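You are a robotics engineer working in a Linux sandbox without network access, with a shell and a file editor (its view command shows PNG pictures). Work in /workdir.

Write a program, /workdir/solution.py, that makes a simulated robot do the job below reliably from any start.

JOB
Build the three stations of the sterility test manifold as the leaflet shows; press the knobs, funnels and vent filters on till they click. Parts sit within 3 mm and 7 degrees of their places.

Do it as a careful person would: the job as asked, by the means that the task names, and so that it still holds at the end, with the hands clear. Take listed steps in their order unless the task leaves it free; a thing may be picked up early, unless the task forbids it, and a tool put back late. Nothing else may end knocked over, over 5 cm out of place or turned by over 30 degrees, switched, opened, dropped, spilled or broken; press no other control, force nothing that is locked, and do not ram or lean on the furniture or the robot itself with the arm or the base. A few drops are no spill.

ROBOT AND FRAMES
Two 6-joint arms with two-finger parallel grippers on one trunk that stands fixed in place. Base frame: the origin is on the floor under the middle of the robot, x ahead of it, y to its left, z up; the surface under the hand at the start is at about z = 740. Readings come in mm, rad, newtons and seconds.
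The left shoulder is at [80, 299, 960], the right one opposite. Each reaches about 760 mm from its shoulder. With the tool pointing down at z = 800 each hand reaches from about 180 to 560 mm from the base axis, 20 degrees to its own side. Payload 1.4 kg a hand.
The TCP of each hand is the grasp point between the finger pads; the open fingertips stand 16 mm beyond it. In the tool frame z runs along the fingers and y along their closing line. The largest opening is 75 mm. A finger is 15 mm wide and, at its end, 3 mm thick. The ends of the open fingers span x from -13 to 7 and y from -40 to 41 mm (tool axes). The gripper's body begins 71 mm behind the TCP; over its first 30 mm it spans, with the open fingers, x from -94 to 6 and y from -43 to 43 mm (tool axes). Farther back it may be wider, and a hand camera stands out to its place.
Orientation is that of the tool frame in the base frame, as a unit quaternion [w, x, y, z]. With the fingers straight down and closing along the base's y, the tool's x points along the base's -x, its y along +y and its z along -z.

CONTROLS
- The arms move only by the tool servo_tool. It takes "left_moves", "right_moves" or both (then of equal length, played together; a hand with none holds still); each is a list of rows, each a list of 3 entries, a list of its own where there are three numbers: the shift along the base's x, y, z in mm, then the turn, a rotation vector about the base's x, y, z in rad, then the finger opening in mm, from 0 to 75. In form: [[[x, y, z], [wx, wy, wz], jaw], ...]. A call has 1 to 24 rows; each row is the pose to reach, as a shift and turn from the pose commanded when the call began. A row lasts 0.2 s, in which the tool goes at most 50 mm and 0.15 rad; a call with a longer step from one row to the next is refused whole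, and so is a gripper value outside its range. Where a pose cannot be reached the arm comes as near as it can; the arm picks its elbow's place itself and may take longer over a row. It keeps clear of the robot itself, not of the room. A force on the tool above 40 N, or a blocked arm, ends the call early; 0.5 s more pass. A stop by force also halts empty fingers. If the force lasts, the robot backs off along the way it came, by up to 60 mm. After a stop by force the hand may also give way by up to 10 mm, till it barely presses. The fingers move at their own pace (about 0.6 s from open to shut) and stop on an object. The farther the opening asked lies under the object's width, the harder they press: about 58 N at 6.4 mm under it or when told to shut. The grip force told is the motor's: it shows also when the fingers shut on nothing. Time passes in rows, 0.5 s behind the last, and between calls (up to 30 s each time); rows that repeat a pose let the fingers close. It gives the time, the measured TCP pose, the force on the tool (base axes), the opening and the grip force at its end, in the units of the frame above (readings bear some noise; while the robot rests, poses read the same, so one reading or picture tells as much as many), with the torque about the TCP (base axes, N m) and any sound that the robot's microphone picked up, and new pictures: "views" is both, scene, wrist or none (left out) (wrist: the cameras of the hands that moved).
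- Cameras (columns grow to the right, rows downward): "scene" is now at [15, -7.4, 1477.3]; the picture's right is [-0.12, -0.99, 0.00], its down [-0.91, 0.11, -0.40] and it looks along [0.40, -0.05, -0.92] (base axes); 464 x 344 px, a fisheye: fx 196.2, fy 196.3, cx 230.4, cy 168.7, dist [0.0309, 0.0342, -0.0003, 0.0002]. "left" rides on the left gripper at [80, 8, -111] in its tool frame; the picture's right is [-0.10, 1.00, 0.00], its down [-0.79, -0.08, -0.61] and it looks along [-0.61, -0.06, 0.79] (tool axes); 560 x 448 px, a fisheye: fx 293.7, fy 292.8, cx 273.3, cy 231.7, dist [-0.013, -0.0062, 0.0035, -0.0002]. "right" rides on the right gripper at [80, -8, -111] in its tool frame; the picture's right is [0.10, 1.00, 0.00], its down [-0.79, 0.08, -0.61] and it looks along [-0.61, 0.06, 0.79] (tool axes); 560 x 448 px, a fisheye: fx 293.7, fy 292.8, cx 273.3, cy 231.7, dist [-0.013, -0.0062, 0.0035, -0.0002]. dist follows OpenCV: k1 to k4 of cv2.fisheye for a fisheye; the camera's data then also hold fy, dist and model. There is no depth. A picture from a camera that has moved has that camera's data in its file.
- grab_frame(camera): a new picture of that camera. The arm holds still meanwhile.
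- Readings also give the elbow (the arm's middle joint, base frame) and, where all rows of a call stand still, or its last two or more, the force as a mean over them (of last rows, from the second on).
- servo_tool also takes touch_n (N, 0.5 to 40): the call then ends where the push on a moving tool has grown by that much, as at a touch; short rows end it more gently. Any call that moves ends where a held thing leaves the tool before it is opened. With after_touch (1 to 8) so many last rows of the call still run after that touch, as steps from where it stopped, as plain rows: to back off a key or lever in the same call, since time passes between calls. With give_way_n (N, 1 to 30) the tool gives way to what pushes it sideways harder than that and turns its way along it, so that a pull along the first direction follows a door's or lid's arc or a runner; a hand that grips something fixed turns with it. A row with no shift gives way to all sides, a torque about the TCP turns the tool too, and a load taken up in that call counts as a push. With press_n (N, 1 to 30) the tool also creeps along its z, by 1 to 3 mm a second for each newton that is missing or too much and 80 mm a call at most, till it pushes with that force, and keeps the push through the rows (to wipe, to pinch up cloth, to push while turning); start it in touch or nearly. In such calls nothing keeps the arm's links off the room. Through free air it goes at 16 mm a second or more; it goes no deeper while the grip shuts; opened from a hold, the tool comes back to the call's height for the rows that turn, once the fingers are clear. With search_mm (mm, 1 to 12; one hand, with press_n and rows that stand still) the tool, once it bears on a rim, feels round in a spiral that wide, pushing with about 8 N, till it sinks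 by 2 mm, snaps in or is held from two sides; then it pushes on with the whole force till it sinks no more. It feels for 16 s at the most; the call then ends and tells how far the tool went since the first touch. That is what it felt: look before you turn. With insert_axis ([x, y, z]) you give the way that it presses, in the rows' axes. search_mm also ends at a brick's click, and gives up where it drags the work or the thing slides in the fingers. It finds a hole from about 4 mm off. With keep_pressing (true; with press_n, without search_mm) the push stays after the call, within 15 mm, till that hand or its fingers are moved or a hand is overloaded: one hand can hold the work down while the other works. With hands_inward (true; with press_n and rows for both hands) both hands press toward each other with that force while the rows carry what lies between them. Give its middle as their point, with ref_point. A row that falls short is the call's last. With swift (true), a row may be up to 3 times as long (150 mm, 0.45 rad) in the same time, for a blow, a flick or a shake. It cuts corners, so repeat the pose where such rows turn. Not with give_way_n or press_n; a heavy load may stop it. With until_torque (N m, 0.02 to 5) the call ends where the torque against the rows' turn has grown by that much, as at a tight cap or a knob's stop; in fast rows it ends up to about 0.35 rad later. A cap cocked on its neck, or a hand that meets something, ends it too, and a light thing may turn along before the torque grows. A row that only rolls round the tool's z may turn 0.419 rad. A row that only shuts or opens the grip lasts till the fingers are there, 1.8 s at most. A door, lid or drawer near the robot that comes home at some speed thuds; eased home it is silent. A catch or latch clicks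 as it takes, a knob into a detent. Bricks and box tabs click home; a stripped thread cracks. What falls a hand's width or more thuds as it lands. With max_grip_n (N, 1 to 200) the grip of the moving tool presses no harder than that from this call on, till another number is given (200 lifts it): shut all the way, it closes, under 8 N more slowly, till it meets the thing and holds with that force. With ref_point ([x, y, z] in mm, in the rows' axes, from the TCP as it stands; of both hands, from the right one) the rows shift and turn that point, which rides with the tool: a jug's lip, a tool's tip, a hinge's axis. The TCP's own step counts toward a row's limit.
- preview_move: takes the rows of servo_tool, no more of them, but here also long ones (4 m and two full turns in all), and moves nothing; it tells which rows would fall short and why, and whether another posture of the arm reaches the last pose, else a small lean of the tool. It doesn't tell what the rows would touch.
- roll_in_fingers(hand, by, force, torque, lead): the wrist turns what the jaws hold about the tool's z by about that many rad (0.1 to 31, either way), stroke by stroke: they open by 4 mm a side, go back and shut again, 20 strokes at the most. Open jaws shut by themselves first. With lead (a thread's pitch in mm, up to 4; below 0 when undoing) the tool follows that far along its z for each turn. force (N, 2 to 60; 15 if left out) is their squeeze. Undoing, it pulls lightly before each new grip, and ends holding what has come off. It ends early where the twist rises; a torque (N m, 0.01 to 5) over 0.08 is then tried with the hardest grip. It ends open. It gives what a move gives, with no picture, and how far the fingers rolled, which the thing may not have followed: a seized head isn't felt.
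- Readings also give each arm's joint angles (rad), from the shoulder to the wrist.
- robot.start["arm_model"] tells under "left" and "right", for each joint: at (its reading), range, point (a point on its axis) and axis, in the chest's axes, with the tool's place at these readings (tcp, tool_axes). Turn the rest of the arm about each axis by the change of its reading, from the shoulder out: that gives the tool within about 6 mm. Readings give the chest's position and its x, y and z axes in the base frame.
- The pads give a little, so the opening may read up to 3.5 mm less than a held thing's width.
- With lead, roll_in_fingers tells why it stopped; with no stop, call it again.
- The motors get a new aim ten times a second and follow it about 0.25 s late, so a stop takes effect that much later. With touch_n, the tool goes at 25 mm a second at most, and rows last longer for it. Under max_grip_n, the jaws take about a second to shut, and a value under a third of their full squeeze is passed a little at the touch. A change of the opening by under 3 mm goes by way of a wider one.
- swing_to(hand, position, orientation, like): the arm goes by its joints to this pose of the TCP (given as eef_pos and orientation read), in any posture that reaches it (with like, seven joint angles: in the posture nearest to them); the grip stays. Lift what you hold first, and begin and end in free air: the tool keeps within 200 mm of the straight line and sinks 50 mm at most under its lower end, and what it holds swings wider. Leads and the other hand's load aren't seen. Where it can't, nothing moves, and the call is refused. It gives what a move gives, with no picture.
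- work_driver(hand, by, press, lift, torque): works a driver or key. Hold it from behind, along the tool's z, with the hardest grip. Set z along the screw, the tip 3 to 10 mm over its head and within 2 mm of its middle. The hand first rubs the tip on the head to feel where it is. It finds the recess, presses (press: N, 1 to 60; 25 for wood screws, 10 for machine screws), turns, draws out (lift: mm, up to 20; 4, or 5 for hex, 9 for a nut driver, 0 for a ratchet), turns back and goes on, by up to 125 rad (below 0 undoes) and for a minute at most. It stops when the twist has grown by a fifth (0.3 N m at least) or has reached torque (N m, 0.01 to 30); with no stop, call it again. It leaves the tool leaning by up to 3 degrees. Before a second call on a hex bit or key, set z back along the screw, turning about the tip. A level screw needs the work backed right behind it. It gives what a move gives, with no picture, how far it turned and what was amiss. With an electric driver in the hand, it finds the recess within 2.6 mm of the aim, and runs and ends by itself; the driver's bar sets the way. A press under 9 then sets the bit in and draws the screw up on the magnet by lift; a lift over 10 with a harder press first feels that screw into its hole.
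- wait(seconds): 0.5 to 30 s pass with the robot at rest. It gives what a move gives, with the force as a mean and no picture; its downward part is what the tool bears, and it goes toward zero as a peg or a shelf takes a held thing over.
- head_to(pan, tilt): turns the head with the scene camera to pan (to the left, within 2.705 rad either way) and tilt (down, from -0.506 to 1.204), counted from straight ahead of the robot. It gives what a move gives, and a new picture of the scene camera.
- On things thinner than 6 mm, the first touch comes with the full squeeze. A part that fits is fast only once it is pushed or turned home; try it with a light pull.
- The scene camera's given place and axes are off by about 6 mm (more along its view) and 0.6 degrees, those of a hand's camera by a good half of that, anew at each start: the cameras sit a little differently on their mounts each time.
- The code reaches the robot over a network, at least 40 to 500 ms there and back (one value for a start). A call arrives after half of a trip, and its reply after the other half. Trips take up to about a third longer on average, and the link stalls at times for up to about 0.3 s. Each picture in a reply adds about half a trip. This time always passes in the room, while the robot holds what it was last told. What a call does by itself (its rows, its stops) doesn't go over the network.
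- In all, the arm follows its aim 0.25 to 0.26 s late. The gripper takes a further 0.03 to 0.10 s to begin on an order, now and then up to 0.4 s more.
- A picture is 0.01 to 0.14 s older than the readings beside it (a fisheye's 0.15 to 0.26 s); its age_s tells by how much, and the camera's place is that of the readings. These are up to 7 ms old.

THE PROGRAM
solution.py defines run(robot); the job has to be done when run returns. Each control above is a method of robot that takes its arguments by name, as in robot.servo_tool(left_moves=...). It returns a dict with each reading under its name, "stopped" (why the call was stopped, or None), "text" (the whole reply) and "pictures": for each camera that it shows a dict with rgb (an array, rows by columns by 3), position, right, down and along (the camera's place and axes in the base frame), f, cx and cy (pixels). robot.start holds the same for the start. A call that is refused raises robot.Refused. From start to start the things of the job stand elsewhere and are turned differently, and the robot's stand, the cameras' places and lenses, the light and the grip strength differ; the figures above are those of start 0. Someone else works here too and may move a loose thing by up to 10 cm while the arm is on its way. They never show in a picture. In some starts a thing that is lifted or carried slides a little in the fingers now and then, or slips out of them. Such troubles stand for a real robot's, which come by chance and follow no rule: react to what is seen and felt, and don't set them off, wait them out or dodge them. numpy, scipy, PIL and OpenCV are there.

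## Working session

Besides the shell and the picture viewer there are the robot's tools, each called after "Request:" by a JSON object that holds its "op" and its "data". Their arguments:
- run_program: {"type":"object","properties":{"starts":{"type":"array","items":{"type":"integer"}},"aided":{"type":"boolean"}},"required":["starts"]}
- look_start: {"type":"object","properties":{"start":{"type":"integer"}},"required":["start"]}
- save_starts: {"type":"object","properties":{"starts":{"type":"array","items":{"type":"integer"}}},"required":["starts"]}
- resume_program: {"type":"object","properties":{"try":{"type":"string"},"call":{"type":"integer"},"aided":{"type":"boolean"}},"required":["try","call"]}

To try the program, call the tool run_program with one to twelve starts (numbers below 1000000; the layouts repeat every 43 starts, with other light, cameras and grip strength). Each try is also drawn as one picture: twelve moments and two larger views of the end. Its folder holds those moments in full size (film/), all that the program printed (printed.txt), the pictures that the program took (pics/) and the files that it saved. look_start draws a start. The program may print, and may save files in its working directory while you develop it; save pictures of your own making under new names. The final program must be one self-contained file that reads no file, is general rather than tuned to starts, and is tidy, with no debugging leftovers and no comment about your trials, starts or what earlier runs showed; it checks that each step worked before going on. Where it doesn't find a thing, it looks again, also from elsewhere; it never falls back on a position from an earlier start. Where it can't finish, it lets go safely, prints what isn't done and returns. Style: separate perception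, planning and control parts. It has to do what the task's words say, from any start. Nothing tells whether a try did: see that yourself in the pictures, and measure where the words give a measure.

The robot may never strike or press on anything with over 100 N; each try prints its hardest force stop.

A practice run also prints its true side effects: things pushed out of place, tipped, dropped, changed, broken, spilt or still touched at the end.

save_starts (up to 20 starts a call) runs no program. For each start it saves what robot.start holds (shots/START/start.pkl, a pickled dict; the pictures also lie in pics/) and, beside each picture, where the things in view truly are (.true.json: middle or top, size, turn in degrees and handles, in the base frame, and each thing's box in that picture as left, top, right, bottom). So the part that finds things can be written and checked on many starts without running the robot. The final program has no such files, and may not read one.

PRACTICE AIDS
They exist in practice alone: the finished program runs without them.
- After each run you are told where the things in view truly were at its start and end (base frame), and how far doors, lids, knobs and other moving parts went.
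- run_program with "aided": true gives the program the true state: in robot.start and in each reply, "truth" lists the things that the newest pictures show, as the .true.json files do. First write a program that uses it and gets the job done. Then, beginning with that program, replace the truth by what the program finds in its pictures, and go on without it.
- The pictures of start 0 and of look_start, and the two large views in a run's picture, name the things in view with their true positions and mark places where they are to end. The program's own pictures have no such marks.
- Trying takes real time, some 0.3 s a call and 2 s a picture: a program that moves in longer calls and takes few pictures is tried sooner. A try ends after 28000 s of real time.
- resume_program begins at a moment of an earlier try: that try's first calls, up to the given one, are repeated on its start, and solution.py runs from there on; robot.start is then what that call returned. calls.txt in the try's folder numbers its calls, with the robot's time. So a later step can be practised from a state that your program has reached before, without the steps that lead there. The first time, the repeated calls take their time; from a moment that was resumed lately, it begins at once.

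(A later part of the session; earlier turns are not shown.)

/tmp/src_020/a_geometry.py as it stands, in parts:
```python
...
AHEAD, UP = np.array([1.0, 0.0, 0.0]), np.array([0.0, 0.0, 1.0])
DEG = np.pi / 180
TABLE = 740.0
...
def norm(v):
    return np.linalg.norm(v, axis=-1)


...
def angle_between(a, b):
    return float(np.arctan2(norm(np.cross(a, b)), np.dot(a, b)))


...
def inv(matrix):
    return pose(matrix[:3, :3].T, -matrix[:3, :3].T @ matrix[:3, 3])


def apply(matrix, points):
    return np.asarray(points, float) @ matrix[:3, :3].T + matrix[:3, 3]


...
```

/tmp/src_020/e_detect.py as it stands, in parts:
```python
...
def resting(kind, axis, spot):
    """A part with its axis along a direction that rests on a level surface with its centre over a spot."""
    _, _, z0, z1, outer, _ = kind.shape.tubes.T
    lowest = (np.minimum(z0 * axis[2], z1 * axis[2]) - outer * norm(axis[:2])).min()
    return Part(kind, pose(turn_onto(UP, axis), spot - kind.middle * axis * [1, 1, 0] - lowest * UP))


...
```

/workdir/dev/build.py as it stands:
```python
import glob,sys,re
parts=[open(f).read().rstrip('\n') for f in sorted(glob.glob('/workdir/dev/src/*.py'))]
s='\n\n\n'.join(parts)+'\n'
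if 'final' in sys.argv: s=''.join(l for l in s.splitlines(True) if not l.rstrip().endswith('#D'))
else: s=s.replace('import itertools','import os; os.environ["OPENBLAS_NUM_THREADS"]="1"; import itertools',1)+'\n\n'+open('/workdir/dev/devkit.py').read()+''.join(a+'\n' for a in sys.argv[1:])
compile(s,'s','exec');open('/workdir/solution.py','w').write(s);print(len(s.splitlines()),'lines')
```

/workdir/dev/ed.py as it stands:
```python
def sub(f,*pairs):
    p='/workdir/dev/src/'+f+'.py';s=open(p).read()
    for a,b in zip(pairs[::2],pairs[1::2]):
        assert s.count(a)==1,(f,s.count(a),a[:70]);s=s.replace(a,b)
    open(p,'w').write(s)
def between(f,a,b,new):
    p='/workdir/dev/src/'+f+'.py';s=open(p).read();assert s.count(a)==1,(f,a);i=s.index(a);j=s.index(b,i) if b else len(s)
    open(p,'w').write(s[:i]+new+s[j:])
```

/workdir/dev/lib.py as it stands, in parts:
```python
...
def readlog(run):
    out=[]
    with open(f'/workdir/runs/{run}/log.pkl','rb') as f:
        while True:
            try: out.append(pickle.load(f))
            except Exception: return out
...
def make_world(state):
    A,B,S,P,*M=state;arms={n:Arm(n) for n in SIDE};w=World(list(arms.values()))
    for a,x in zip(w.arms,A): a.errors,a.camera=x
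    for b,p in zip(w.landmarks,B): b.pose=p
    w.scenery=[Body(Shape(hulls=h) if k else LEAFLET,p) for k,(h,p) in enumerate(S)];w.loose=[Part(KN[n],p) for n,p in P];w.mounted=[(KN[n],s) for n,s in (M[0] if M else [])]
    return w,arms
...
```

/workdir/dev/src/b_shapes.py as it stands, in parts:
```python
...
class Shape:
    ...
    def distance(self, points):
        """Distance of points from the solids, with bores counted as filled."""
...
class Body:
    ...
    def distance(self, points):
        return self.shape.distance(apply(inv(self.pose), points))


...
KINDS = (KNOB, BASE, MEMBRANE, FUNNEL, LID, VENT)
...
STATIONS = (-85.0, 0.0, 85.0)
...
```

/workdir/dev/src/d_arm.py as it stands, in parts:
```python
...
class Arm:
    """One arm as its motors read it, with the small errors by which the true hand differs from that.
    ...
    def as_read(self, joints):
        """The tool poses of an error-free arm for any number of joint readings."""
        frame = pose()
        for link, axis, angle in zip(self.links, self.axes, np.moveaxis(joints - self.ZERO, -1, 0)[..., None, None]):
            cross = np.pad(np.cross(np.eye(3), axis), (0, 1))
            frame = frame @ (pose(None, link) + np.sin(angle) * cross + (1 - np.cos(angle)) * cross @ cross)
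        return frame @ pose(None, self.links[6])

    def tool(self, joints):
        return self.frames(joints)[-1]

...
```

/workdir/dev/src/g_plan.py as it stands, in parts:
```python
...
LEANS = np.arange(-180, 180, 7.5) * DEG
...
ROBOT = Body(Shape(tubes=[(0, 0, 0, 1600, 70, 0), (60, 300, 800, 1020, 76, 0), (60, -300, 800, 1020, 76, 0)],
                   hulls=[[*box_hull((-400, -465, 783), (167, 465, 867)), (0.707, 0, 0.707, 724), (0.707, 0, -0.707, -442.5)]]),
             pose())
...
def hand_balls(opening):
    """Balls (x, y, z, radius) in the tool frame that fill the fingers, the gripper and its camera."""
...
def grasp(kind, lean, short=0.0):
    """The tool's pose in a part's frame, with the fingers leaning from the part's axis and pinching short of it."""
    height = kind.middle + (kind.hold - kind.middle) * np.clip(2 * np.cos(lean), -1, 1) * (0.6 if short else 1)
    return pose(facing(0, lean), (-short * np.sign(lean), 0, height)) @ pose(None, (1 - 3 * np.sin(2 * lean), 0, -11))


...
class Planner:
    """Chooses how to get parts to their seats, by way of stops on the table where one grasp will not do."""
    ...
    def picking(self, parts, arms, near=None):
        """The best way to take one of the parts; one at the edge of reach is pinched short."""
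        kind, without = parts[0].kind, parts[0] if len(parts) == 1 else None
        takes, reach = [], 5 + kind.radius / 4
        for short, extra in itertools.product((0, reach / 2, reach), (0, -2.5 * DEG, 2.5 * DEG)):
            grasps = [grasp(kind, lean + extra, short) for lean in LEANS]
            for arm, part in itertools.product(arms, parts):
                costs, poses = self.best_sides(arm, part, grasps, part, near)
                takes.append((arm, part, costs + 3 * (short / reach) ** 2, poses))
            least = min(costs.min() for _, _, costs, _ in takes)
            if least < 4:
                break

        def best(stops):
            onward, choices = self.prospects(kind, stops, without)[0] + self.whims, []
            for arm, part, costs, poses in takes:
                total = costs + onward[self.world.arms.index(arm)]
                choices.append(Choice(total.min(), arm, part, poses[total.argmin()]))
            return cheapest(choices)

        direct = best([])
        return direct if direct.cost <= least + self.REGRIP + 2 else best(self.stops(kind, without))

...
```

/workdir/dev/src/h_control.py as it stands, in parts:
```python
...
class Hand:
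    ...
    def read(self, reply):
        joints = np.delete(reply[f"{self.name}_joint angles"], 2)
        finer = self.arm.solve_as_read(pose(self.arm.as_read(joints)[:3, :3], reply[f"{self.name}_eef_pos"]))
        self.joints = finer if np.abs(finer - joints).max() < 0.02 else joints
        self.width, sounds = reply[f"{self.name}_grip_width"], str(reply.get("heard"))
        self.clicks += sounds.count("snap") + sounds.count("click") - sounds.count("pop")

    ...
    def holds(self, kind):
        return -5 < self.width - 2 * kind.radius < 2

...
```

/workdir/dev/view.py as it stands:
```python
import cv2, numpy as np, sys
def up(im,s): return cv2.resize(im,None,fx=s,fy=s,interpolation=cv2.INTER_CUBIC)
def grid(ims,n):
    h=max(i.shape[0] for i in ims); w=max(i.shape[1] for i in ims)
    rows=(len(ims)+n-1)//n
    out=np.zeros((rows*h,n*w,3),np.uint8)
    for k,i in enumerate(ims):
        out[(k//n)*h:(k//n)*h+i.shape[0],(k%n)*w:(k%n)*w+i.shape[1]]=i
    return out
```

Request:
{"op": "run_program", "data": {"starts": [9,13,17,24,25,26,27,28]}}

```text
start 9: the program ran to its end; ended at 1063 s after 548 calls; force stops 0; side effects: none; picture: runs/021_start9/film.png
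truly, at the start (base frame, mm): filter manifold middle [437.0, 11.0, 766.0], turned -85.0 degrees; filter base middle [324.0, 331.0, 764.0], turned 73.0 degrees; membrane disc middle [563.0, 436.0, 747.0], turned -56.0 degrees; funnel lid middle [401.0, -275.0, 758.0], turned 162.0 degrees; filter base middle [614.0, 261.0, 758.0], turned 101.0 degrees; membrane disc middle [298.0, 206.0, 753.0], turned -136.0 degrees; funnel lid middle [459.0, -467.0, 752.0], turned 73.0 degrees; filter base middle [384.0, 195.0, 764.0], turned 76.0 degrees; membrane disc middle [312.0, 92.0, 747.0], turned 92.0 degrees; funnel lid middle [293.0, -96.0, 752.0], turned -96.0 degrees; valve knob middle [234.0, 134.0, 755.0], turned -104.0 degrees; filter funnel middle [526.0, -164.0, 778.0], turned -179.0 degrees; vent filter middle [303.0, -6.0, 752.0], turned 6.0 degrees; valve knob middle [411.0, 295.0, 761.0], turned 89.0 degrees; filter funnel middle [585.0, -298.0, 774.0], turned -159.0 degrees; vent filter middle [258.0, 23.0, 752.0], turned 179.0 degrees
truly, at the end (base frame, mm): filter manifold middle [437.0, 11.0, 766.0], turned -85.0 degrees; funnel lid middle [456.0, -72.0, 875.0], turned -174.0 degrees; funnel lid middle [446.0, 12.0, 875.0], turned 130.0 degrees; filter base middle [438.0, 97.0, 791.0], turned 52.0 degrees; funnel lid middle [439.0, 97.0, 875.0], turned -73.0 degrees; filter funnel middle [455.0, -72.0, 835.0], turned -171.0 degrees; vent filter middle [456.0, -72.0, 891.0], turned -9.0 degrees; valve knob middle [381.0, 91.0, 787.0], turned 57.0 degrees; filter funnel middle [438.0, 97.0, 835.0], turned -120.0 degrees; vent filter middle [439.0, 97.0, 891.0], turned -142.0 degrees; filter funnel middle [447.0, 12.0, 835.0], turned 68.0 degrees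; vent filter middle [446.0, 12.0, 891.0], turned 33.0 degrees; filter base board middle [410.0, 280.0, 753.0], turned -90.0 degrees; filter funnel board middle [410.0, -280.0, 747.0], turned -90.0 degrees
things have moved round the filter base

start 13: the program ran to its end; ended at 948 s after 555 calls; force stops 0; side effects: none; picture: runs/021_start13/film.png
truly, at the start (base frame, mm): filter manifold middle [408.0, 48.0, 766.0], turned -106.0 degrees; filter base middle [510.0, 459.0, 758.0], turned -92.0 degrees; membrane disc middle [357.0, 459.0, 751.0], turned -27.0 degrees; funnel lid middle [334.0, -251.0, 758.0], turned 107.0 degrees; filter base middle [438.0, 472.0, 758.0], turned 176.0 degrees; membrane disc middle [353.0, 381.0, 753.0], turned 45.0 degrees; funnel lid middle [253.0, -407.0, 752.0], turned -168.0 degrees; filter base middle [206.0, 108.0, 758.0], turned -53.0 degrees; membrane disc middle [553.0, 387.0, 747.0], turned -117.0 degrees; funnel lid middle [203.0, -209.0, 752.0], turned 96.0 degrees; valve knob middle [477.0, 296.0, 761.0], turned 76.0 degrees; filter funnel middle [497.0, -224.0, 778.0], turned -121.0 degrees; vent filter middle [266.0, -186.0, 758.0], turned 27.0 degrees; valve knob middle [340.0, 559.0, 755.0], turned 97.0 degrees; filter funnel middle [347.0, -358.0, 779.0], turned -179.0 degrees; vent filter middle [365.0, -443.0, 752.0], turned -5.0 degrees
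truly, at the end (base frame, mm): filter manifold middle [408.0, 48.0, 766.0], turned -106.0 degrees; filter base middle [440.0, 127.0, 791.0], turned -132.0 degrees; funnel lid middle [394.0, -37.0, 875.0], turned 123.0 degrees; filter base middle [417.0, 45.0, 791.0], turned 88.0 degrees; funnel lid middle [417.0, 45.0, 875.0], turned -32.0 degrees; filter base middle [394.0, -37.0, 791.0], turned 124.0 degrees; funnel lid middle [440.0, 127.0, 875.0], turned -97.0 degrees; filter funnel middle [417.0, 45.0, 835.0], turned -81.0 degrees; vent filter middle [440.0, 127.0, 891.0], turned 80.0 degrees; valve knob middle [384.0, 142.0, 787.0], turned 25.0 degrees; filter funnel middle [440.0, 127.0, 835.0], turned -75.0 degrees; vent filter middle [394.0, -37.0, 891.0], turned 98.0 degrees; filter funnel middle [394.0, -37.0, 835.0], turned -74.0 degrees; vent filter middle [417.0, 45.0, 891.0], turned 93.0 degrees; filter base board middle [360.0, 330.0, 753.0], turned -90.0 degrees; filter funnel board middle [360.0, -230.0, 747.0], turned -90.0 degrees
the left arm stopped: out of reach
things have moved round the funnel lid

start 17: the program ran to its end; ended at 2273 s after 714 calls; force stops 0; side effects: none; picture: runs/021_start17/film.png
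truly, at the start (base frame, mm): filter manifold middle [547.0, 57.0, 766.0], turned -90.0 degrees; filter base middle [411.0, 529.0, 758.0], turned 75.0 degrees; membrane disc middle [488.0, 378.0, 753.0], turned 163.0 degrees; funnel lid middle [475.0, -325.0, 758.0], turned -44.0 degrees; filter base middle [772.0, 439.0, 758.0], turned -1.0 degrees; membrane disc middle [746.0, 302.0, 747.0], turned -174.0 degrees; funnel lid middle [412.0, -414.0, 752.0], turned 73.0 degrees; filter base middle [422.0, 128.0, 758.0], turned 17.0 degrees; membrane disc middle [338.0, 114.0, 747.0], turned -141.0 degrees; funnel lid middle [590.0, -440.0, 752.0], turned -176.0 degrees; valve knob middle [397.0, 370.0, 761.0], turned -12.0 degrees; filter funnel middle [346.0, -148.0, 774.0], turned 102.0 degrees; vent filter middle [671.0, -203.0, 752.0], turned 139.0 degrees; valve knob middle [456.0, 312.0, 761.0], turned -128.0 degrees; filter funnel middle [449.0, -199.0, 780.0], turned 146.0 degrees; vent filter middle [345.0, -38.0, 752.0], turned 21.0 degrees
truly, at the end (base frame, mm): filter manifold middle [547.0, 57.0, 766.0], turned -90.0 degrees; filter base middle [558.0, 141.0, 791.0], turned 19.0 degrees; membrane disc middle [488.0, 378.0, 753.0], turned 163.0 degrees; funnel lid middle [475.0, -325.0, 758.0], turned -44.0 degrees; filter base middle [772.0, 439.0, 758.0], turned -1.0 degrees; membrane disc middle [746.0, 302.0, 747.0], turned -174.0 degrees; funnel lid middle [412.0, -414.0, 752.0], turned 73.0 degrees; filter base middle [557.0, 56.0, 791.0], turned 17.0 degrees; membrane disc middle [338.0, 114.0, 747.0], turned -141.0 degrees; funnel lid middle [590.0, -440.0, 752.0], turned -176.0 degrees; filter funnel middle [346.0, -148.0, 774.0],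 turned 102.0 degrees; vent filter middle [671.0, -203.0, 752.0], turned 139.0 degrees; filter funnel middle [449.0, -199.0, 780.0], turned 146.0 degrees; filter funnel middle [568.0, -313.0, 780.0], turned -168.0 degrees; vent filter middle [334.0, -273.0, 752.0], turned 127.0 degrees; filter base board middle [510.0, 330.0, 753.0], turned -90.0 degrees
no filter base can be taken as things stand
no filter base can be taken as things stand
things have moved round the filter base
no filter base can be taken as things stand
no filter base can be taken as things stand
no filter base can be taken as things stand
no filter base can be taken as things stand
no filter base can be taken as things stand
no filter base can be taken as things stand
no filter base can be taken as things stand
no filter base can be taken as things stand
no filter base can be taken as things stand
not done: the filter base of station 3
not done: the membrane disc of station 1
not done: the membrane disc of station 2
not done: the membrane disc of station 3
not done: the filter funnel of station 1
not done: the filter funnel of station 2
not done: the filter funnel of station 3
not done: the funnel lid of station 1
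not done: the funnel lid of station 2
not done: the funnel lid of station 3
not done: the vent filter of station 1
not done: the vent filter of station 2
not done: the vent filter of station 3

start 24: the program ran to its end; ended at 1120 s after 557 calls; force stops 0; side effects: none; picture: runs/021_start24/film.png
truly, at the start (base frame, mm): filter manifold middle [371.0, 43.0, 766.0], turned -91.0 degrees; filter base middle [501.0, 527.0, 758.0], turned -77.0 degrees; membrane disc middle [205.0, 302.0, 747.0], turned -96.0 degrees; funnel lid middle [241.0, -415.0, 752.0], turned 68.0 degrees; filter base middle [424.0, 247.0, 765.0], turned 177.0 degrees; membrane disc middle [222.0, 386.0, 750.0], turned 29.0 degrees; funnel lid middle [479.0, -141.0, 758.0], turned 16.0 degrees; filter base middle [344.0, 333.0, 764.0], turned 12.0 degrees; membrane disc middle [261.0, 67.0, 747.0], turned 175.0 degrees; funnel lid middle [233.0, -52.0, 752.0], turned -106.0 degrees; valve knob middle [385.0, 470.0, 755.0], turned 149.0 degrees; filter funnel middle [221.0, -296.0, 778.0], turned 87.0 degrees; vent filter middle [494.0, 85.0, 752.0], turned 85.0 degrees; valve knob middle [215.0, 466.0, 755.0], turned -33.0 degrees; filter funnel middle [468.0, -292.0, 780.0], turned -56.0 degrees; vent filter middle [211.0, 171.0, 752.0], turned 26.0 degrees
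truly, at the end (base frame, mm): filter manifold middle [371.0, 43.0, 766.0], turned -91.0 degrees; funnel lid middle [381.0, 43.0, 875.0], turned 68.0 degrees; filter base middle [382.0, 128.0, 791.0], turned 153.0 degrees; funnel lid middle [381.0, -41.0, 875.0], turned 32.0 degrees; funnel lid middle [382.0, 128.0, 875.0], turned -114.0 degrees; filter funnel middle [382.0, 128.0, 835.0], turned -17.0 degrees; vent filter middle [382.0, 128.0, 891.0], turned 115.0 degrees; filter funnel middle [380.0, -41.0, 835.0], turned -24.0 degrees; vent filter middle [381.0, 43.0, 891.0], turned -158.0 degrees; filter funnel middle [381.0, 43.0, 835.0], turned 32.0 degrees; vent filter middle [381.0, -41.0, 891.0], turned 67.0 degrees; filter base board middle [360.0, 330.0, 753.0], turned -90.0 degrees; filter funnel board middle [360.0, -230.0, 747.0], turned -90.0 degrees

start 25: the program ran to its end; ended at 898 s after 540 calls; force stops 0; side effects: none; picture: runs/021_start25/film.png
truly, at the start (base frame, mm): filter manifold middle [432.0, 81.0, 766.0], turned 0.0 degrees; filter base middle [299.0, 413.0, 758.0], turned 16.0 degrees; membrane disc middle [336.0, 491.0, 747.0], turned 14.0 degrees; funnel lid middle [300.0, -318.0, 752.0], turned 166.0 degrees; filter base middle [450.0, 526.0, 758.0], turned -42.0 degrees; membrane disc middle [642.0, 474.0, 747.0], turned -160.0 degrees; funnel lid middle [576.0, -71.0, 752.0], turned -22.0 degrees; filter base middle [541.0, 292.0, 765.0], turned -124.0 degrees; membrane disc middle [692.0, 392.0, 747.0], turned 34.0 degrees; funnel lid middle [482.0, -311.0, 758.0], turned 83.0 degrees; valve knob middle [447.0, 348.0, 761.0], turned 5.0 degrees; filter funnel middle [319.0, -179.0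, 778.0], turned 169.0 degrees; vent filter middle [464.0, -103.0, 752.0], turned 131.0 degrees; valve knob middle [301.0, 213.0, 755.0], turned -24.0 degrees; filter funnel middle [538.0, -411.0, 774.0], turned 59.0 degrees; vent filter middle [381.0, -438.0, 752.0], turned -178.0 degrees
truly, at the end (base frame, mm): filter manifold middle [432.0, 81.0, 766.0], turned 0.0 degrees; filter base middle [432.0, 91.0, 791.0], turned -40.0 degrees; funnel lid middle [517.0, 92.0, 875.0], turned 150.0 degrees; funnel lid middle [432.0, 91.0, 875.0], turned -22.0 degrees; filter base middle [517.0, 92.0, 791.0], turned 132.0 degrees; funnel lid middle [347.0, 89.0, 875.0], turned 139.0 degrees; filter funnel middle [432.0, 91.0, 835.0], turned -143.0 degrees; vent filter middle [517.0, 92.0, 891.0], turned -167.0 degrees; filter funnel middle [347.0, 90.0, 835.0], turned 131.0 degrees; vent filter middle [347.0, 89.0, 891.0], turned -74.0 degrees; valve knob middle [517.0, 33.0, 787.0], turned -25.0 degrees; filter funnel middle [517.0, 92.0, 835.0], turned -140.0 degrees; vent filter middle [432.0, 91.0, 891.0], turned -53.0 degrees; filter base board middle [460.0, 330.0, 753.0], turned -90.0 degrees; filter funnel board middle [460.0, -230.0, 747.0], turned -90.0 degrees

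start 26: the program ran to its end; ended at 966 s after 544 calls; force stops 0; side effects: none; picture: runs/021_start26/film.png
truly, at the start (base frame, mm): filter manifold middle [367.0, -88.0, 766.0], turned -99.0 degrees; filter base middle [516.0, 353.0, 758.0], turned 16.0 degrees; membrane disc middle [335.0, 375.0, 747.0], turned 97.0 degrees; funnel lid middle [246.0, -400.0, 752.0], turned 6.0 degrees; filter base middle [403.0, 282.0, 764.0], turned 70.0 degrees; membrane disc middle [507.0, -13.0, 747.0], turned -89.0 degrees; funnel lid middle [263.0, -522.0, 752.0], turned -90.0 degrees; filter base middle [416.0, 107.0, 764.0], turned 151.0 degrees; membrane disc middle [554.0, -156.0, 747.0], turned -149.0 degrees; funnel lid middle [468.0, -465.0, 758.0], turned -179.0 degrees; valve knob middle [293.0, 224.0, 761.0], turned -134.0 degrees; filter funnel middle [495.0, -295.0, 780.0], turned -90.0 degrees; vent filter middle [472.0, -399.0, 758.0], turned -99.0 degrees; valve knob middle [592.0, 250.0, 755.0], turned 127.0 degrees; filter funnel middle [339.0, -379.0, 780.0], turned -127.0 degrees; vent filter middle [499.0, -229.0, 752.0], turned 122.0 degrees
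truly, at the end (base frame, mm): filter manifold middle [367.0, -88.0, 766.0], turned -99.0 degrees; funnel lid middle [391.0, -6.0, 875.0], turned 117.0 degrees; funnel lid middle [377.0, -89.0, 875.0], turned 38.0 degrees; funnel lid middle [364.0, -174.0, 875.0], turned -131.0 degrees; filter funnel middle [377.0, -89.0, 835.0], turned -50.0 degrees; vent filter middle [364.0, -174.0, 891.0], turned -67.0 degrees; filter funnel middle [363.0, -173.0, 835.0], turned -86.0 degrees; vent filter middle [391.0, -6.0, 891.0], turned 123.0 degrees; filter funnel middle [391.0, -6.0, 835.0], turned -45.0 degrees; vent filter middle [377.0, -89.0, 891.0], turned 67.0 degrees; filter funnel board middle [410.0, -380.0, 747.0], turned -90.0 degrees

start 27: the program ran to its end; ended at 1051 s after 583 calls; force stops 0; side effects: none; picture: runs/021_start27/film.png
truly, at the start (base frame, mm): filter manifold middle [477.0, 54.0, 766.0], turned 66.0 degrees; filter base middle [568.0, 435.0, 765.0], turned -81.0 degrees; membrane disc middle [320.0, 151.0, 747.0], turned 35.0 degrees; funnel lid middle [501.0, -149.0, 758.0], turned 166.0 degrees; filter base middle [694.0, 363.0, 758.0], turned -126.0 degrees; membrane disc middle [473.0, 238.0, 753.0], turned -29.0 degrees; funnel lid middle [313.0, -19.0, 752.0], turned -156.0 degrees; filter base middle [558.0, 349.0, 765.0], turned 84.0 degrees; membrane disc middle [322.0, 340.0, 751.0], turned -178.0 degrees; funnel lid middle [505.0, -398.0, 752.0], turned -100.0 degrees; valve knob middle [356.0, 288.0, 761.0], turned -150.0 degrees; filter funnel middle [635.0, -346.0, 774.0], turned -3.0 degrees; vent filter middle [305.0, -311.0, 752.0], turned -62.0 degrees; valve knob middle [352.0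, 492.0, 755.0], turned 22.0 degrees; filter funnel middle [641.0, -258.0, 774.0], turned 144.0 degrees; vent filter middle [365.0, -180.0, 758.0], turned 28.0 degrees
truly, at the end (base frame, mm): filter manifold middle [477.0, 54.0, 766.0], turned 66.0 degrees; filter base middle [503.0, 136.0, 791.0], turned -120.0 degrees; funnel lid middle [468.0, 59.0, 875.0], turned -173.0 degrees; filter base middle [468.0, 59.0, 791.0], turned -158.0 degrees; funnel lid middle [433.0, -20.0, 875.0], turned -178.0 degrees; filter base middle [433.0, -20.0, 791.0], turned 77.0 degrees; funnel lid middle [504.0, 136.0, 875.0], turned -100.0 degrees; valve knob middle [521.0, 34.0, 787.0], turned 179.0 degrees; filter funnel middle [433.0, -20.0, 835.0], turned 38.0 degrees; vent filter middle [468.0, 59.0, 891.0], turned -69.0 degrees; valve knob middle [556.0, 112.0, 787.0], turned -42.0 degrees; filter funnel middle [468.0, 59.0, 835.0], turned 177.0 degrees; vent filter middle [504.0, 136.0, 891.0], turned 76.0 degrees; filter funnel middle [503.0, 136.0, 835.0], turned -158.0 degrees; vent filter middle [433.0, -20.0, 891.0], turned -123.0 degrees; filter base board middle [460.0, 331.0, 753.0], turned -90.0 degrees
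things have moved round the filter base

start 28: the program ran to its end; ended at 936 s after 540 calls; force stops 0; side effects: none; picture: runs/021_start28/film.png
truly, at the start (base frame, mm): filter manifold middle [365.0, -56.0, 766.0], turned -89.0 degrees; filter base middle [199.0, 190.0, 758.0], turned -32.0 degrees; membrane disc middle [542.0, 214.0, 747.0], turned -1.0 degrees; funnel lid middle [188.0, -402.0, 752.0], turned 96.0 degrees; filter base middle [406.0, 129.0, 764.0], turned 170.0 degrees; membrane disc middle [348.0, 409.0, 747.0], turned -176.0 degrees; funnel lid middle [404.0, -542.0, 752.0], turned -143.0 degrees; filter base middle [494.0, 346.0, 758.0], turned 49.0 degrees; membrane disc middle [213.0, 357.0, 747.0], turned 58.0 degrees; funnel lid middle [358.0, -305.0, 758.0], turned 92.0 degrees; valve knob middle [346.0, 227.0, 761.0], turned -49.0 degrees; filter funnel middle [442.0, -301.0, 780.0], turned 16.0 degrees; vent filter middle [477.0, -14.0, 752.0], turned -156.0 degrees; valve knob middle [310.0, 273.0, 761.0], turned 8.0 degrees; filter funnel middle [279.0, -325.0, 780.0], turned 76.0 degrees; vent filter middle [292.0, -466.0, 752.0], turned 126.0 degrees
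truly, at the end (base frame, mm): filter manifold middle [365.0, -56.0, 766.0], turned -89.0 degrees; funnel lid middle [374.0, 29.0, 875.0], turned 1.0 degrees; funnel lid middle [376.0, -141.0, 875.0], turned -87.0 degrees; funnel lid middle [375.0, -55.0, 875.0], turned 132.0 degrees; filter funnel middle [376.0, -141.0, 835.0], turned 40.0 degrees; vent filter middle [374.0, 29.0, 891.0], turned -133.0 degrees; filter funnel middle [374.0, 29.0, 835.0], turned 156.0 degrees; vent filter middle [376.0, -141.0, 891.0], turned -122.0 degrees; filter funnel middle [375.0, -55.0, 835.0], turned -59.0 degrees; vent filter middle [375.0, -55.0, 891.0], turned -88.0 degrees; filter funnel board middle [360.0, -330.0, 747.0], turned -90.0 degrees; filter base board middle [360.0, 230.0, 753.0], turned -90.0 degrees
```

```bash
cd /workdir/dev && cat > sum.sh <<'EOF'
for d in /workdir/runs/$1*; do f=$d/dbg.txt; echo "$(basename $d): CHECK $(grep -c CHECK $f) homeF $(grep -c 'home False' $f) snap $(grep -c snap $f) pop $(grep -c pop $f) thud $(grep -c thud $f) nudged $(grep -c NUDGED $f) stage2 $(grep -c stage2 $f) setdown $(grep -c 'set down' $f) nopath $(grep -c 'no clear' $f) setback $(grep -c SETBACK $f) auditmin $(grep audit $f | awk '{print $7}' | sort -n | head -1)"; done
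EOF
sh sum.sh 021; grep -h "audit vent" ../runs/021*/dbg.txt | awk '{$1=$2=$3=$4=$5="";print}' | tr '\n' ';'; echo; grep -n "SETBACK\|===== fetch filter base\|found filter base\|replan filter base" ../runs/021_start17/dbg.txt | cut -c1-170 | head -20; grep -B8 -A3 "out of reach" ../runs/021_start13/dbg.txt | cut -c1-330
```

```text
021_start13: CHECK 18 homeF 0 snap 9 pop 0 thud 0 nudged 1 stage2 18 setdown 0 nopath 0 setback 2 auditmin 0.66
021_start17: CHECK 5 homeF 0 snap 3 pop 0 thud 0 nudged 0 stage2 5 setdown 0 nopath 0 setback 12 auditmin 0.51
021_start24: CHECK 18 homeF 0 snap 9 pop 0 thud 0 nudged 2 stage2 19 setdown 0 nopath 1 setback 0 auditmin 0.64
021_start25: CHECK 18 homeF 0 snap 9 pop 0 thud 0 nudged 2 stage2 19 setdown 0 nopath 0 setback 0 auditmin 0.57
021_start26: CHECK 18 homeF 0 snap 9 pop 0 thud 0 nudged 0 stage2 18 setdown 1 nopath 0 setback 0 auditmin 0.63
021_start27: CHECK 18 homeF 0 snap 9 pop 0 thud 0 nudged 2 stage2 18 setdown 0 nopath 0 setback 1 auditmin 0.57
021_start28: CHECK 18 homeF 0 snap 9 pop 0 thud 0 nudged 1 stage2 18 setdown 0 nopath 0 setback 0 auditmin 0.64
021_start9: CHECK 18 homeF 0 snap 9 pop 0 thud 0 nudged 0 stage2 18 setdown 0 nopath 0 setback 1 auditmin 0.61
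     0.0 0.69 [ 0.71 -0.18 0.83];     85.0 0.66 [ 0.74 -0.51 0.96];     -85.0 0.66 [0.11 0.32 0.93];     85.0 0.64 [0.71 0.31 0.68];     0.0 0.65 [0.73 0.16 0.67];     -85.0 0.64 [-0.06 0.11 0.82];     85.0 0.64 [ 0.66 -0.02 0.56];     0.0 0.65 [-0.38 0.67 0.88];     -85.0 0.65 [ 0.04 -0.71 1.04];     -85.0 0.64 [0.6 0.03 1.09];     0.0 0.63 [ 0.24 -0.35 1.21];     85.0 0.64 [ 0.07 -0.42 1.41];     0.0 0.6 [0.03 0.89 0.6 ];     85.0 0.57 [ 0.33 -0.15 0.8 ];     -85.0 0.59 [ 0.07 -0.43 0.44];     0.0 0.65 [0.07 0.91 0.37];     85.0 0.64 [ 0.51 -0.78 0.71];     -85.0 0.67 [-0.48 0.4 0.56];     0.0 0.63 [-0.06 0.07 0.69];     85.0 0.61 [ 0.96 -0.4 0.67];     -85.0 0.62 [0.03 0.72 0.96];
38:[30 82s] found filter base ['[423. 128. 764.] t1 s0.54 e8.5', '[410. 529. 764.] t1 s0.54 e7.6', '[772. 440. 765.] t2 s0.46 e3.6']
120:[107 247s] ===== fetch filter base 0.7 left [410.11 528.7  739.32] [-0.61  0.61  1.9   0.22  1.53  0.01]
123:[109 254s]   replan filter base 0.9 left [412.38 529.8  739.38] [-0.6   0.61  1.92  0.18  1.54  0.02]
142:[132 295s] ===== fetch filter base 1.2 left [423.   127.47 739.16] [0.43 0.55 2.02 0.16 1.53 0.08]
147:[134 299s]   replan filter base 1.3 left [425.63 127.15 738.2 ] [0.43 0.55 2.03 0.13 1.53 0.08]
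166:[157 340s] SETBACK no filter base can be taken as things stand
205:[186 422s] found filter base ['[775. 441. 766.] t3 s0.45 e3.4']
210:[186 422s] SETBACK no filter base can be taken as things stand
247:[215 516s] found filter base ['[775. 442. 767.] t4 s0.45 e3.3']
252:[215 516s] ===== fetch filter base 24.2 left [776.19 441.66 742.18] [-0.16  1.44  0.59  0.08  1.75  0.21]
254:[218 549s] found filter base ['[774. 440. 766.] t1 s0.48 e3.9']
255:[218 549s] SETBACK things have moved round the filter base
256:[218 549s] SETBACK no filter base can be taken as things stand
299:[247 629s] found filter base ['[775. 442. 766.] t1 s0.47 e4.0']
371:[273 714s] found filter base ['[775. 442. 765.] t0 s0.50 e5.6']
376:[273 714s] SETBACK no filter base can be taken as things stand
409:[302 825s] found filter base ['[778. 442. 766.] t3 s0.45 e3.2']
473:[328 908s] found filter base ['[778. 443. 766.] t2 s0.48 e4.4']
478:[328 908s] SETBACK no filter base can be taken as things stand
519:[357 1012s] found filter base ['[776. 443. 766.] t1 s0.47 e3.9']
[395 612s]   CHECK funnel lid home True clicked 0
[395 612s] ===== fetch funnel lid 9.7 left [ 205.7  -209.15  739.67] [ 1.13  1.22  0.83  1.    0.75 -1.45]
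[400 635s] register right board pic 400 score 0.69 n 142 surprise 1.4 [ 0.85 -1.12 -0.68  0.1  -0.11  0.28]
[400 635s]   refit vent filter pic 400 score 0.71 like 0.95 n 205 tilt 1.1 [ 268.47 -185.15  746.61] [ 0.95  0.64  0.83 -0.88  0.66  0.01]
[400 635s]   refit vent filter pic 400 score 0.74 like 0.95 n 193 tilt 1.5 [ 244.3  -103.39  740.21] [-0.82  0.12  0.41 -0.98  2.24  0.04]
[400 635s]   refit funnel lid pic 400 score 0.64 like 1.00 n 280 tilt 0.9 [ 205.89 -207.85  740.48] [ 0.19  1.29  0.81 -0.2  -0.01  0.  ]
[400 635s]   replan funnel lid 9.1 left [ 205.89 -207.85  740.48] [ 1.14  1.19  0.87  1.    0.84 -1.45]
[403 639s]   refit funnel lid pic 403 score 0.62 like 1.00 n 249 tilt 1.2 [ 204.54 -208.24  740.31] [-1.35 -0.39 -0.17 -0.17  0.28  0.  ]
[404 640s]    EXTRA {'left hand out of reach, approached as far as the arm can': "row 2 (row 2: the arm would meet the robot's body; short by 6.0 mm and 0.0 rad)"}
[405 641s] SETBACK the left arm stopped: out of reach
[405 641s] ===== fetch funnel lid 11.4 left [ 204.54 -208.24  740.31] [1.11 1.09 1.13 0.79 1.15 1.87]
[411 664s]   AIM FOUND [  2.19 -12.89  47.44 -45.01  -2.07  10.26]
[413 666s] register right board pic 413 score 0.73 n 215 surprise 2.9 [-1.53 -0.91 -0.61  0.07 -0.23 -0.28]
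```

```bash
cd /workdir/dev && python3 - <<'EOF'
exec(open('lib.py').read())
for run in ('021_start13','020_start13'):
  L=readlog(run)
  for i,r in enumerate(L):
    if r[0]=='call' and any("robot's body" in str(v) for v in r[4].values()):
        m=L[i+1];a=Arm(m[1]);B=hand_balls(r[3][m[1]+'_moves'][0][2])
        for j in [m[3],*m[4]]:
            T=a.as_read(j);g=ROBOT.distance(apply(T,B[:,:3]))-B[:,3];k=g.argmin();print(run,r[1],T[:3,3],g.min().round(1),B[k],apply(T,B[k,:3]))
        print(T[:3,:3].T, [v for v in r[4].values() if "robot's body" in str(v)][0][:100])
EOF
grep -B3 -A3 "no clear" ../runs/021_start24/dbg.txt | cut -c1-160
```

```text
021_start13 404 [ 207.3  -206.09  781.04] 7.9 [-64.   -49.85 -61.     8.  ] [ 176.95 -166.68  869.52]
021_start13 404 [ 206.2  -207.27  778.85] 5.6 [-64.   -49.85 -61.     8.  ] [ 175.96 -167.78  867.33]
021_start13 404 [ 205.16 -207.89  775.88] 2.8 [-64.   -49.85 -61.     8.  ] [ 175.01 -168.33  864.36]
021_start13 404 [ 205.16 -207.89  775.88] 2.8 [-64.   -49.85 -61.     8.  ] [ 175.01 -168.33  864.36]
[[ 0.64  0.37 -0.67]
 [ 0.49 -0.87 -0.01]
 [-0.58 -0.33 -0.74]] t: 639.8
left_eef_pos: [208.7, -207.0, 786.3]
left_orientation: [0.095, 0.901, 0.241, -0.349]
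left_f
020_start13 420 [ 202.45 -208.53  776.7 ] 6.9 [-64.   -49.85 -61.     8.  ] [ 179.49 -165.19  865.56]
020_start13 420 [ 201.59 -209.3   773.52] 4.1 [-64.   -49.85 -61.     8.  ] [ 178.72 -165.91  862.38]
020_start13 420 [ 200.34 -209.57  770.39] 2.6 [-64.   -49.85 -61.     8.  ] [ 177.58 -166.13  859.26]
020_start13 420 [ 200.34 -209.57  770.39] 2.6 [-64.   -49.85 -61.     8.  ] [ 177.58 -166.13  859.26]
[[ 0.59  0.34 -0.74]
 [ 0.49 -0.87 -0.01]
 [-0.64 -0.36 -0.68]] t: 646.9
left_eef_pos: [204.4, -210.0, 782.5]
left_orientation: [0.104, 0.884, 0.238, -0.389]
left_f
[334 651s]   take miss [-0.05 -0.12  0.6 ]
[335 653s]   closed 53.3 54.8
[336 656s] ===== deliver 3.3 -85.0 [381.   126.08 800.7 ] [0.79 1.01 0.87 1.16 1.33 1.83] slant 15
[336 656s] no clear path -0.9796520063986307
[339 667s] register manifold pic 339 score 0.63 n 810 surprise 5.9 [ 4.34  0.19 -0.24  0.09  0.3  -0.08]
[339 667s]   held pic 339 score 0.62 n 259 in tool [ 0.67  0.24 -0.43  0.11  0.18  0.01]
[339 667s]   refit filter base pic 339 score 0.59 like 0.91 n 183 tilt 0.1 [380.66 126.05 771.91] [ 0.27  0.04 -0.09 -0.03 -0.12  0.  ]
```

```bash
cd /workdir/dev && cat > /tmp/x.py <<'EOF'
from ed import *
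sub('g_plan','''        takes, reach = [], 5 + kind.radius / 4
        for short, extra in itertools.product((0, reach / 2, reach), (0, -2.5 * DEG, 2.5 * DEG)):
            grasps = [grasp(kind, lean + extra, short) for lean in LEANS]
''','''        takes = []
        for short, extra in itertools.product((0, 0.5, 1, 1.35, 1.7), (0, -2.5 * DEG, 2.5 * DEG)):
            grasps = [grasp(kind, lean + extra, short * (5 + kind.radius / 4)) for lean in LEANS]
''','costs + 3 * (short / reach) ** 2, poses))','costs + 3 * max(short ** 2, short ** 3), poses))',
'if least < 4:','if least < max(4, 10 * short ** 2):')
sub('h_control','return -5 < self.width','return -3.5 - 0.2 * kind.radius < self.width')
EOF
python3 - < /tmp/x.py; cat > p4.py <<'EOF'
exec(open('lib.py').read())
w,arms=make_world([r[2] for r in readlog('021_start17') if r[0]=='world'][1]);w.scenery=[];A=arms['left']
for kind in KINDS:
    k=KINDS.index(kind);w.mounted=[(q,st) for q in KINDS[:k] for st in STATIONS];P=Planner(w);print(kind.name,end=': ')
    for r in range(680,770,10):
        p=resting(kind,UP,np.array([60+r*0.98,300+r*0.199,TABLE]));w.loose=[p];c=P.picking([p],[A])
        if c.cost==np.inf: break
        g=inv(c.tool)@p.pose;tip=apply(c.tool,(0,0,11))-p.place
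        print(f'{r}:c{c.cost:.0f} s{angle_between(-c.tool[:3,2],UP)/DEG:.0f} sh{norm(tip[:2]):.0f}',end=' | ')
    print()
EOF
python3 p4.py
```

```text
valve knob: 680:c10 s52 sh1 | 690:c11 s52 sh1 | 700:c13 s52 sh3 | 710:c14 s55 sh3 | 720:c22 s58 sh7 | 
filter base: 680:c9 s52 sh1 | 690:c10 s52 sh5 | 700:c12 s52 sh5 | 710:c13 s55 sh5 | 720:c19 s58 sh5 | 730:c32 s58 sh19 | 
membrane disc: 680:c10 s47 sh1 | 690:c14 s50 sh4 | 700:c18 s52 sh4 | 710:c25 s52 sh12 | 
filter funnel: 680:c9 s52 sh1 | 690:c9 s52 sh1 | 700:c10 s55 sh1 | 710:c12 s55 sh5 | 720:c16 s60 sh1 | 730:c19 s60 sh11 | 740:c23 s62 sh11 | 750:c36 s62 sh19 | 
funnel lid: 680:c9 s47 sh5 | 690:c12 s52 sh1 | 700:c14 s52 sh5 | 710:c21 s52 sh15 | 
vent filter: 680:c10 s47 sh3 | 690:c13 s50 sh3 | 700:c16 s52 sh3 | 710:c30 s52 sh13 | 
```

```bash
cd /workdir/dev && python3 build.py "DEV['limit']=2000" && python3 smoke.py 019_start18 85
```

```text
1859 lines
undefined {'setback'}
unused {'__len__', 'truth_part', '_', '__getattr__', 'DEV_COUNT', 'json'}
odd attrs {'flush', 'grab_frame', 'product', 'f_code', 'environ', '_getframe', 'wait', 'process_time', 'head_to', 'servo_tool', 'co_name'}
replayed 70
```

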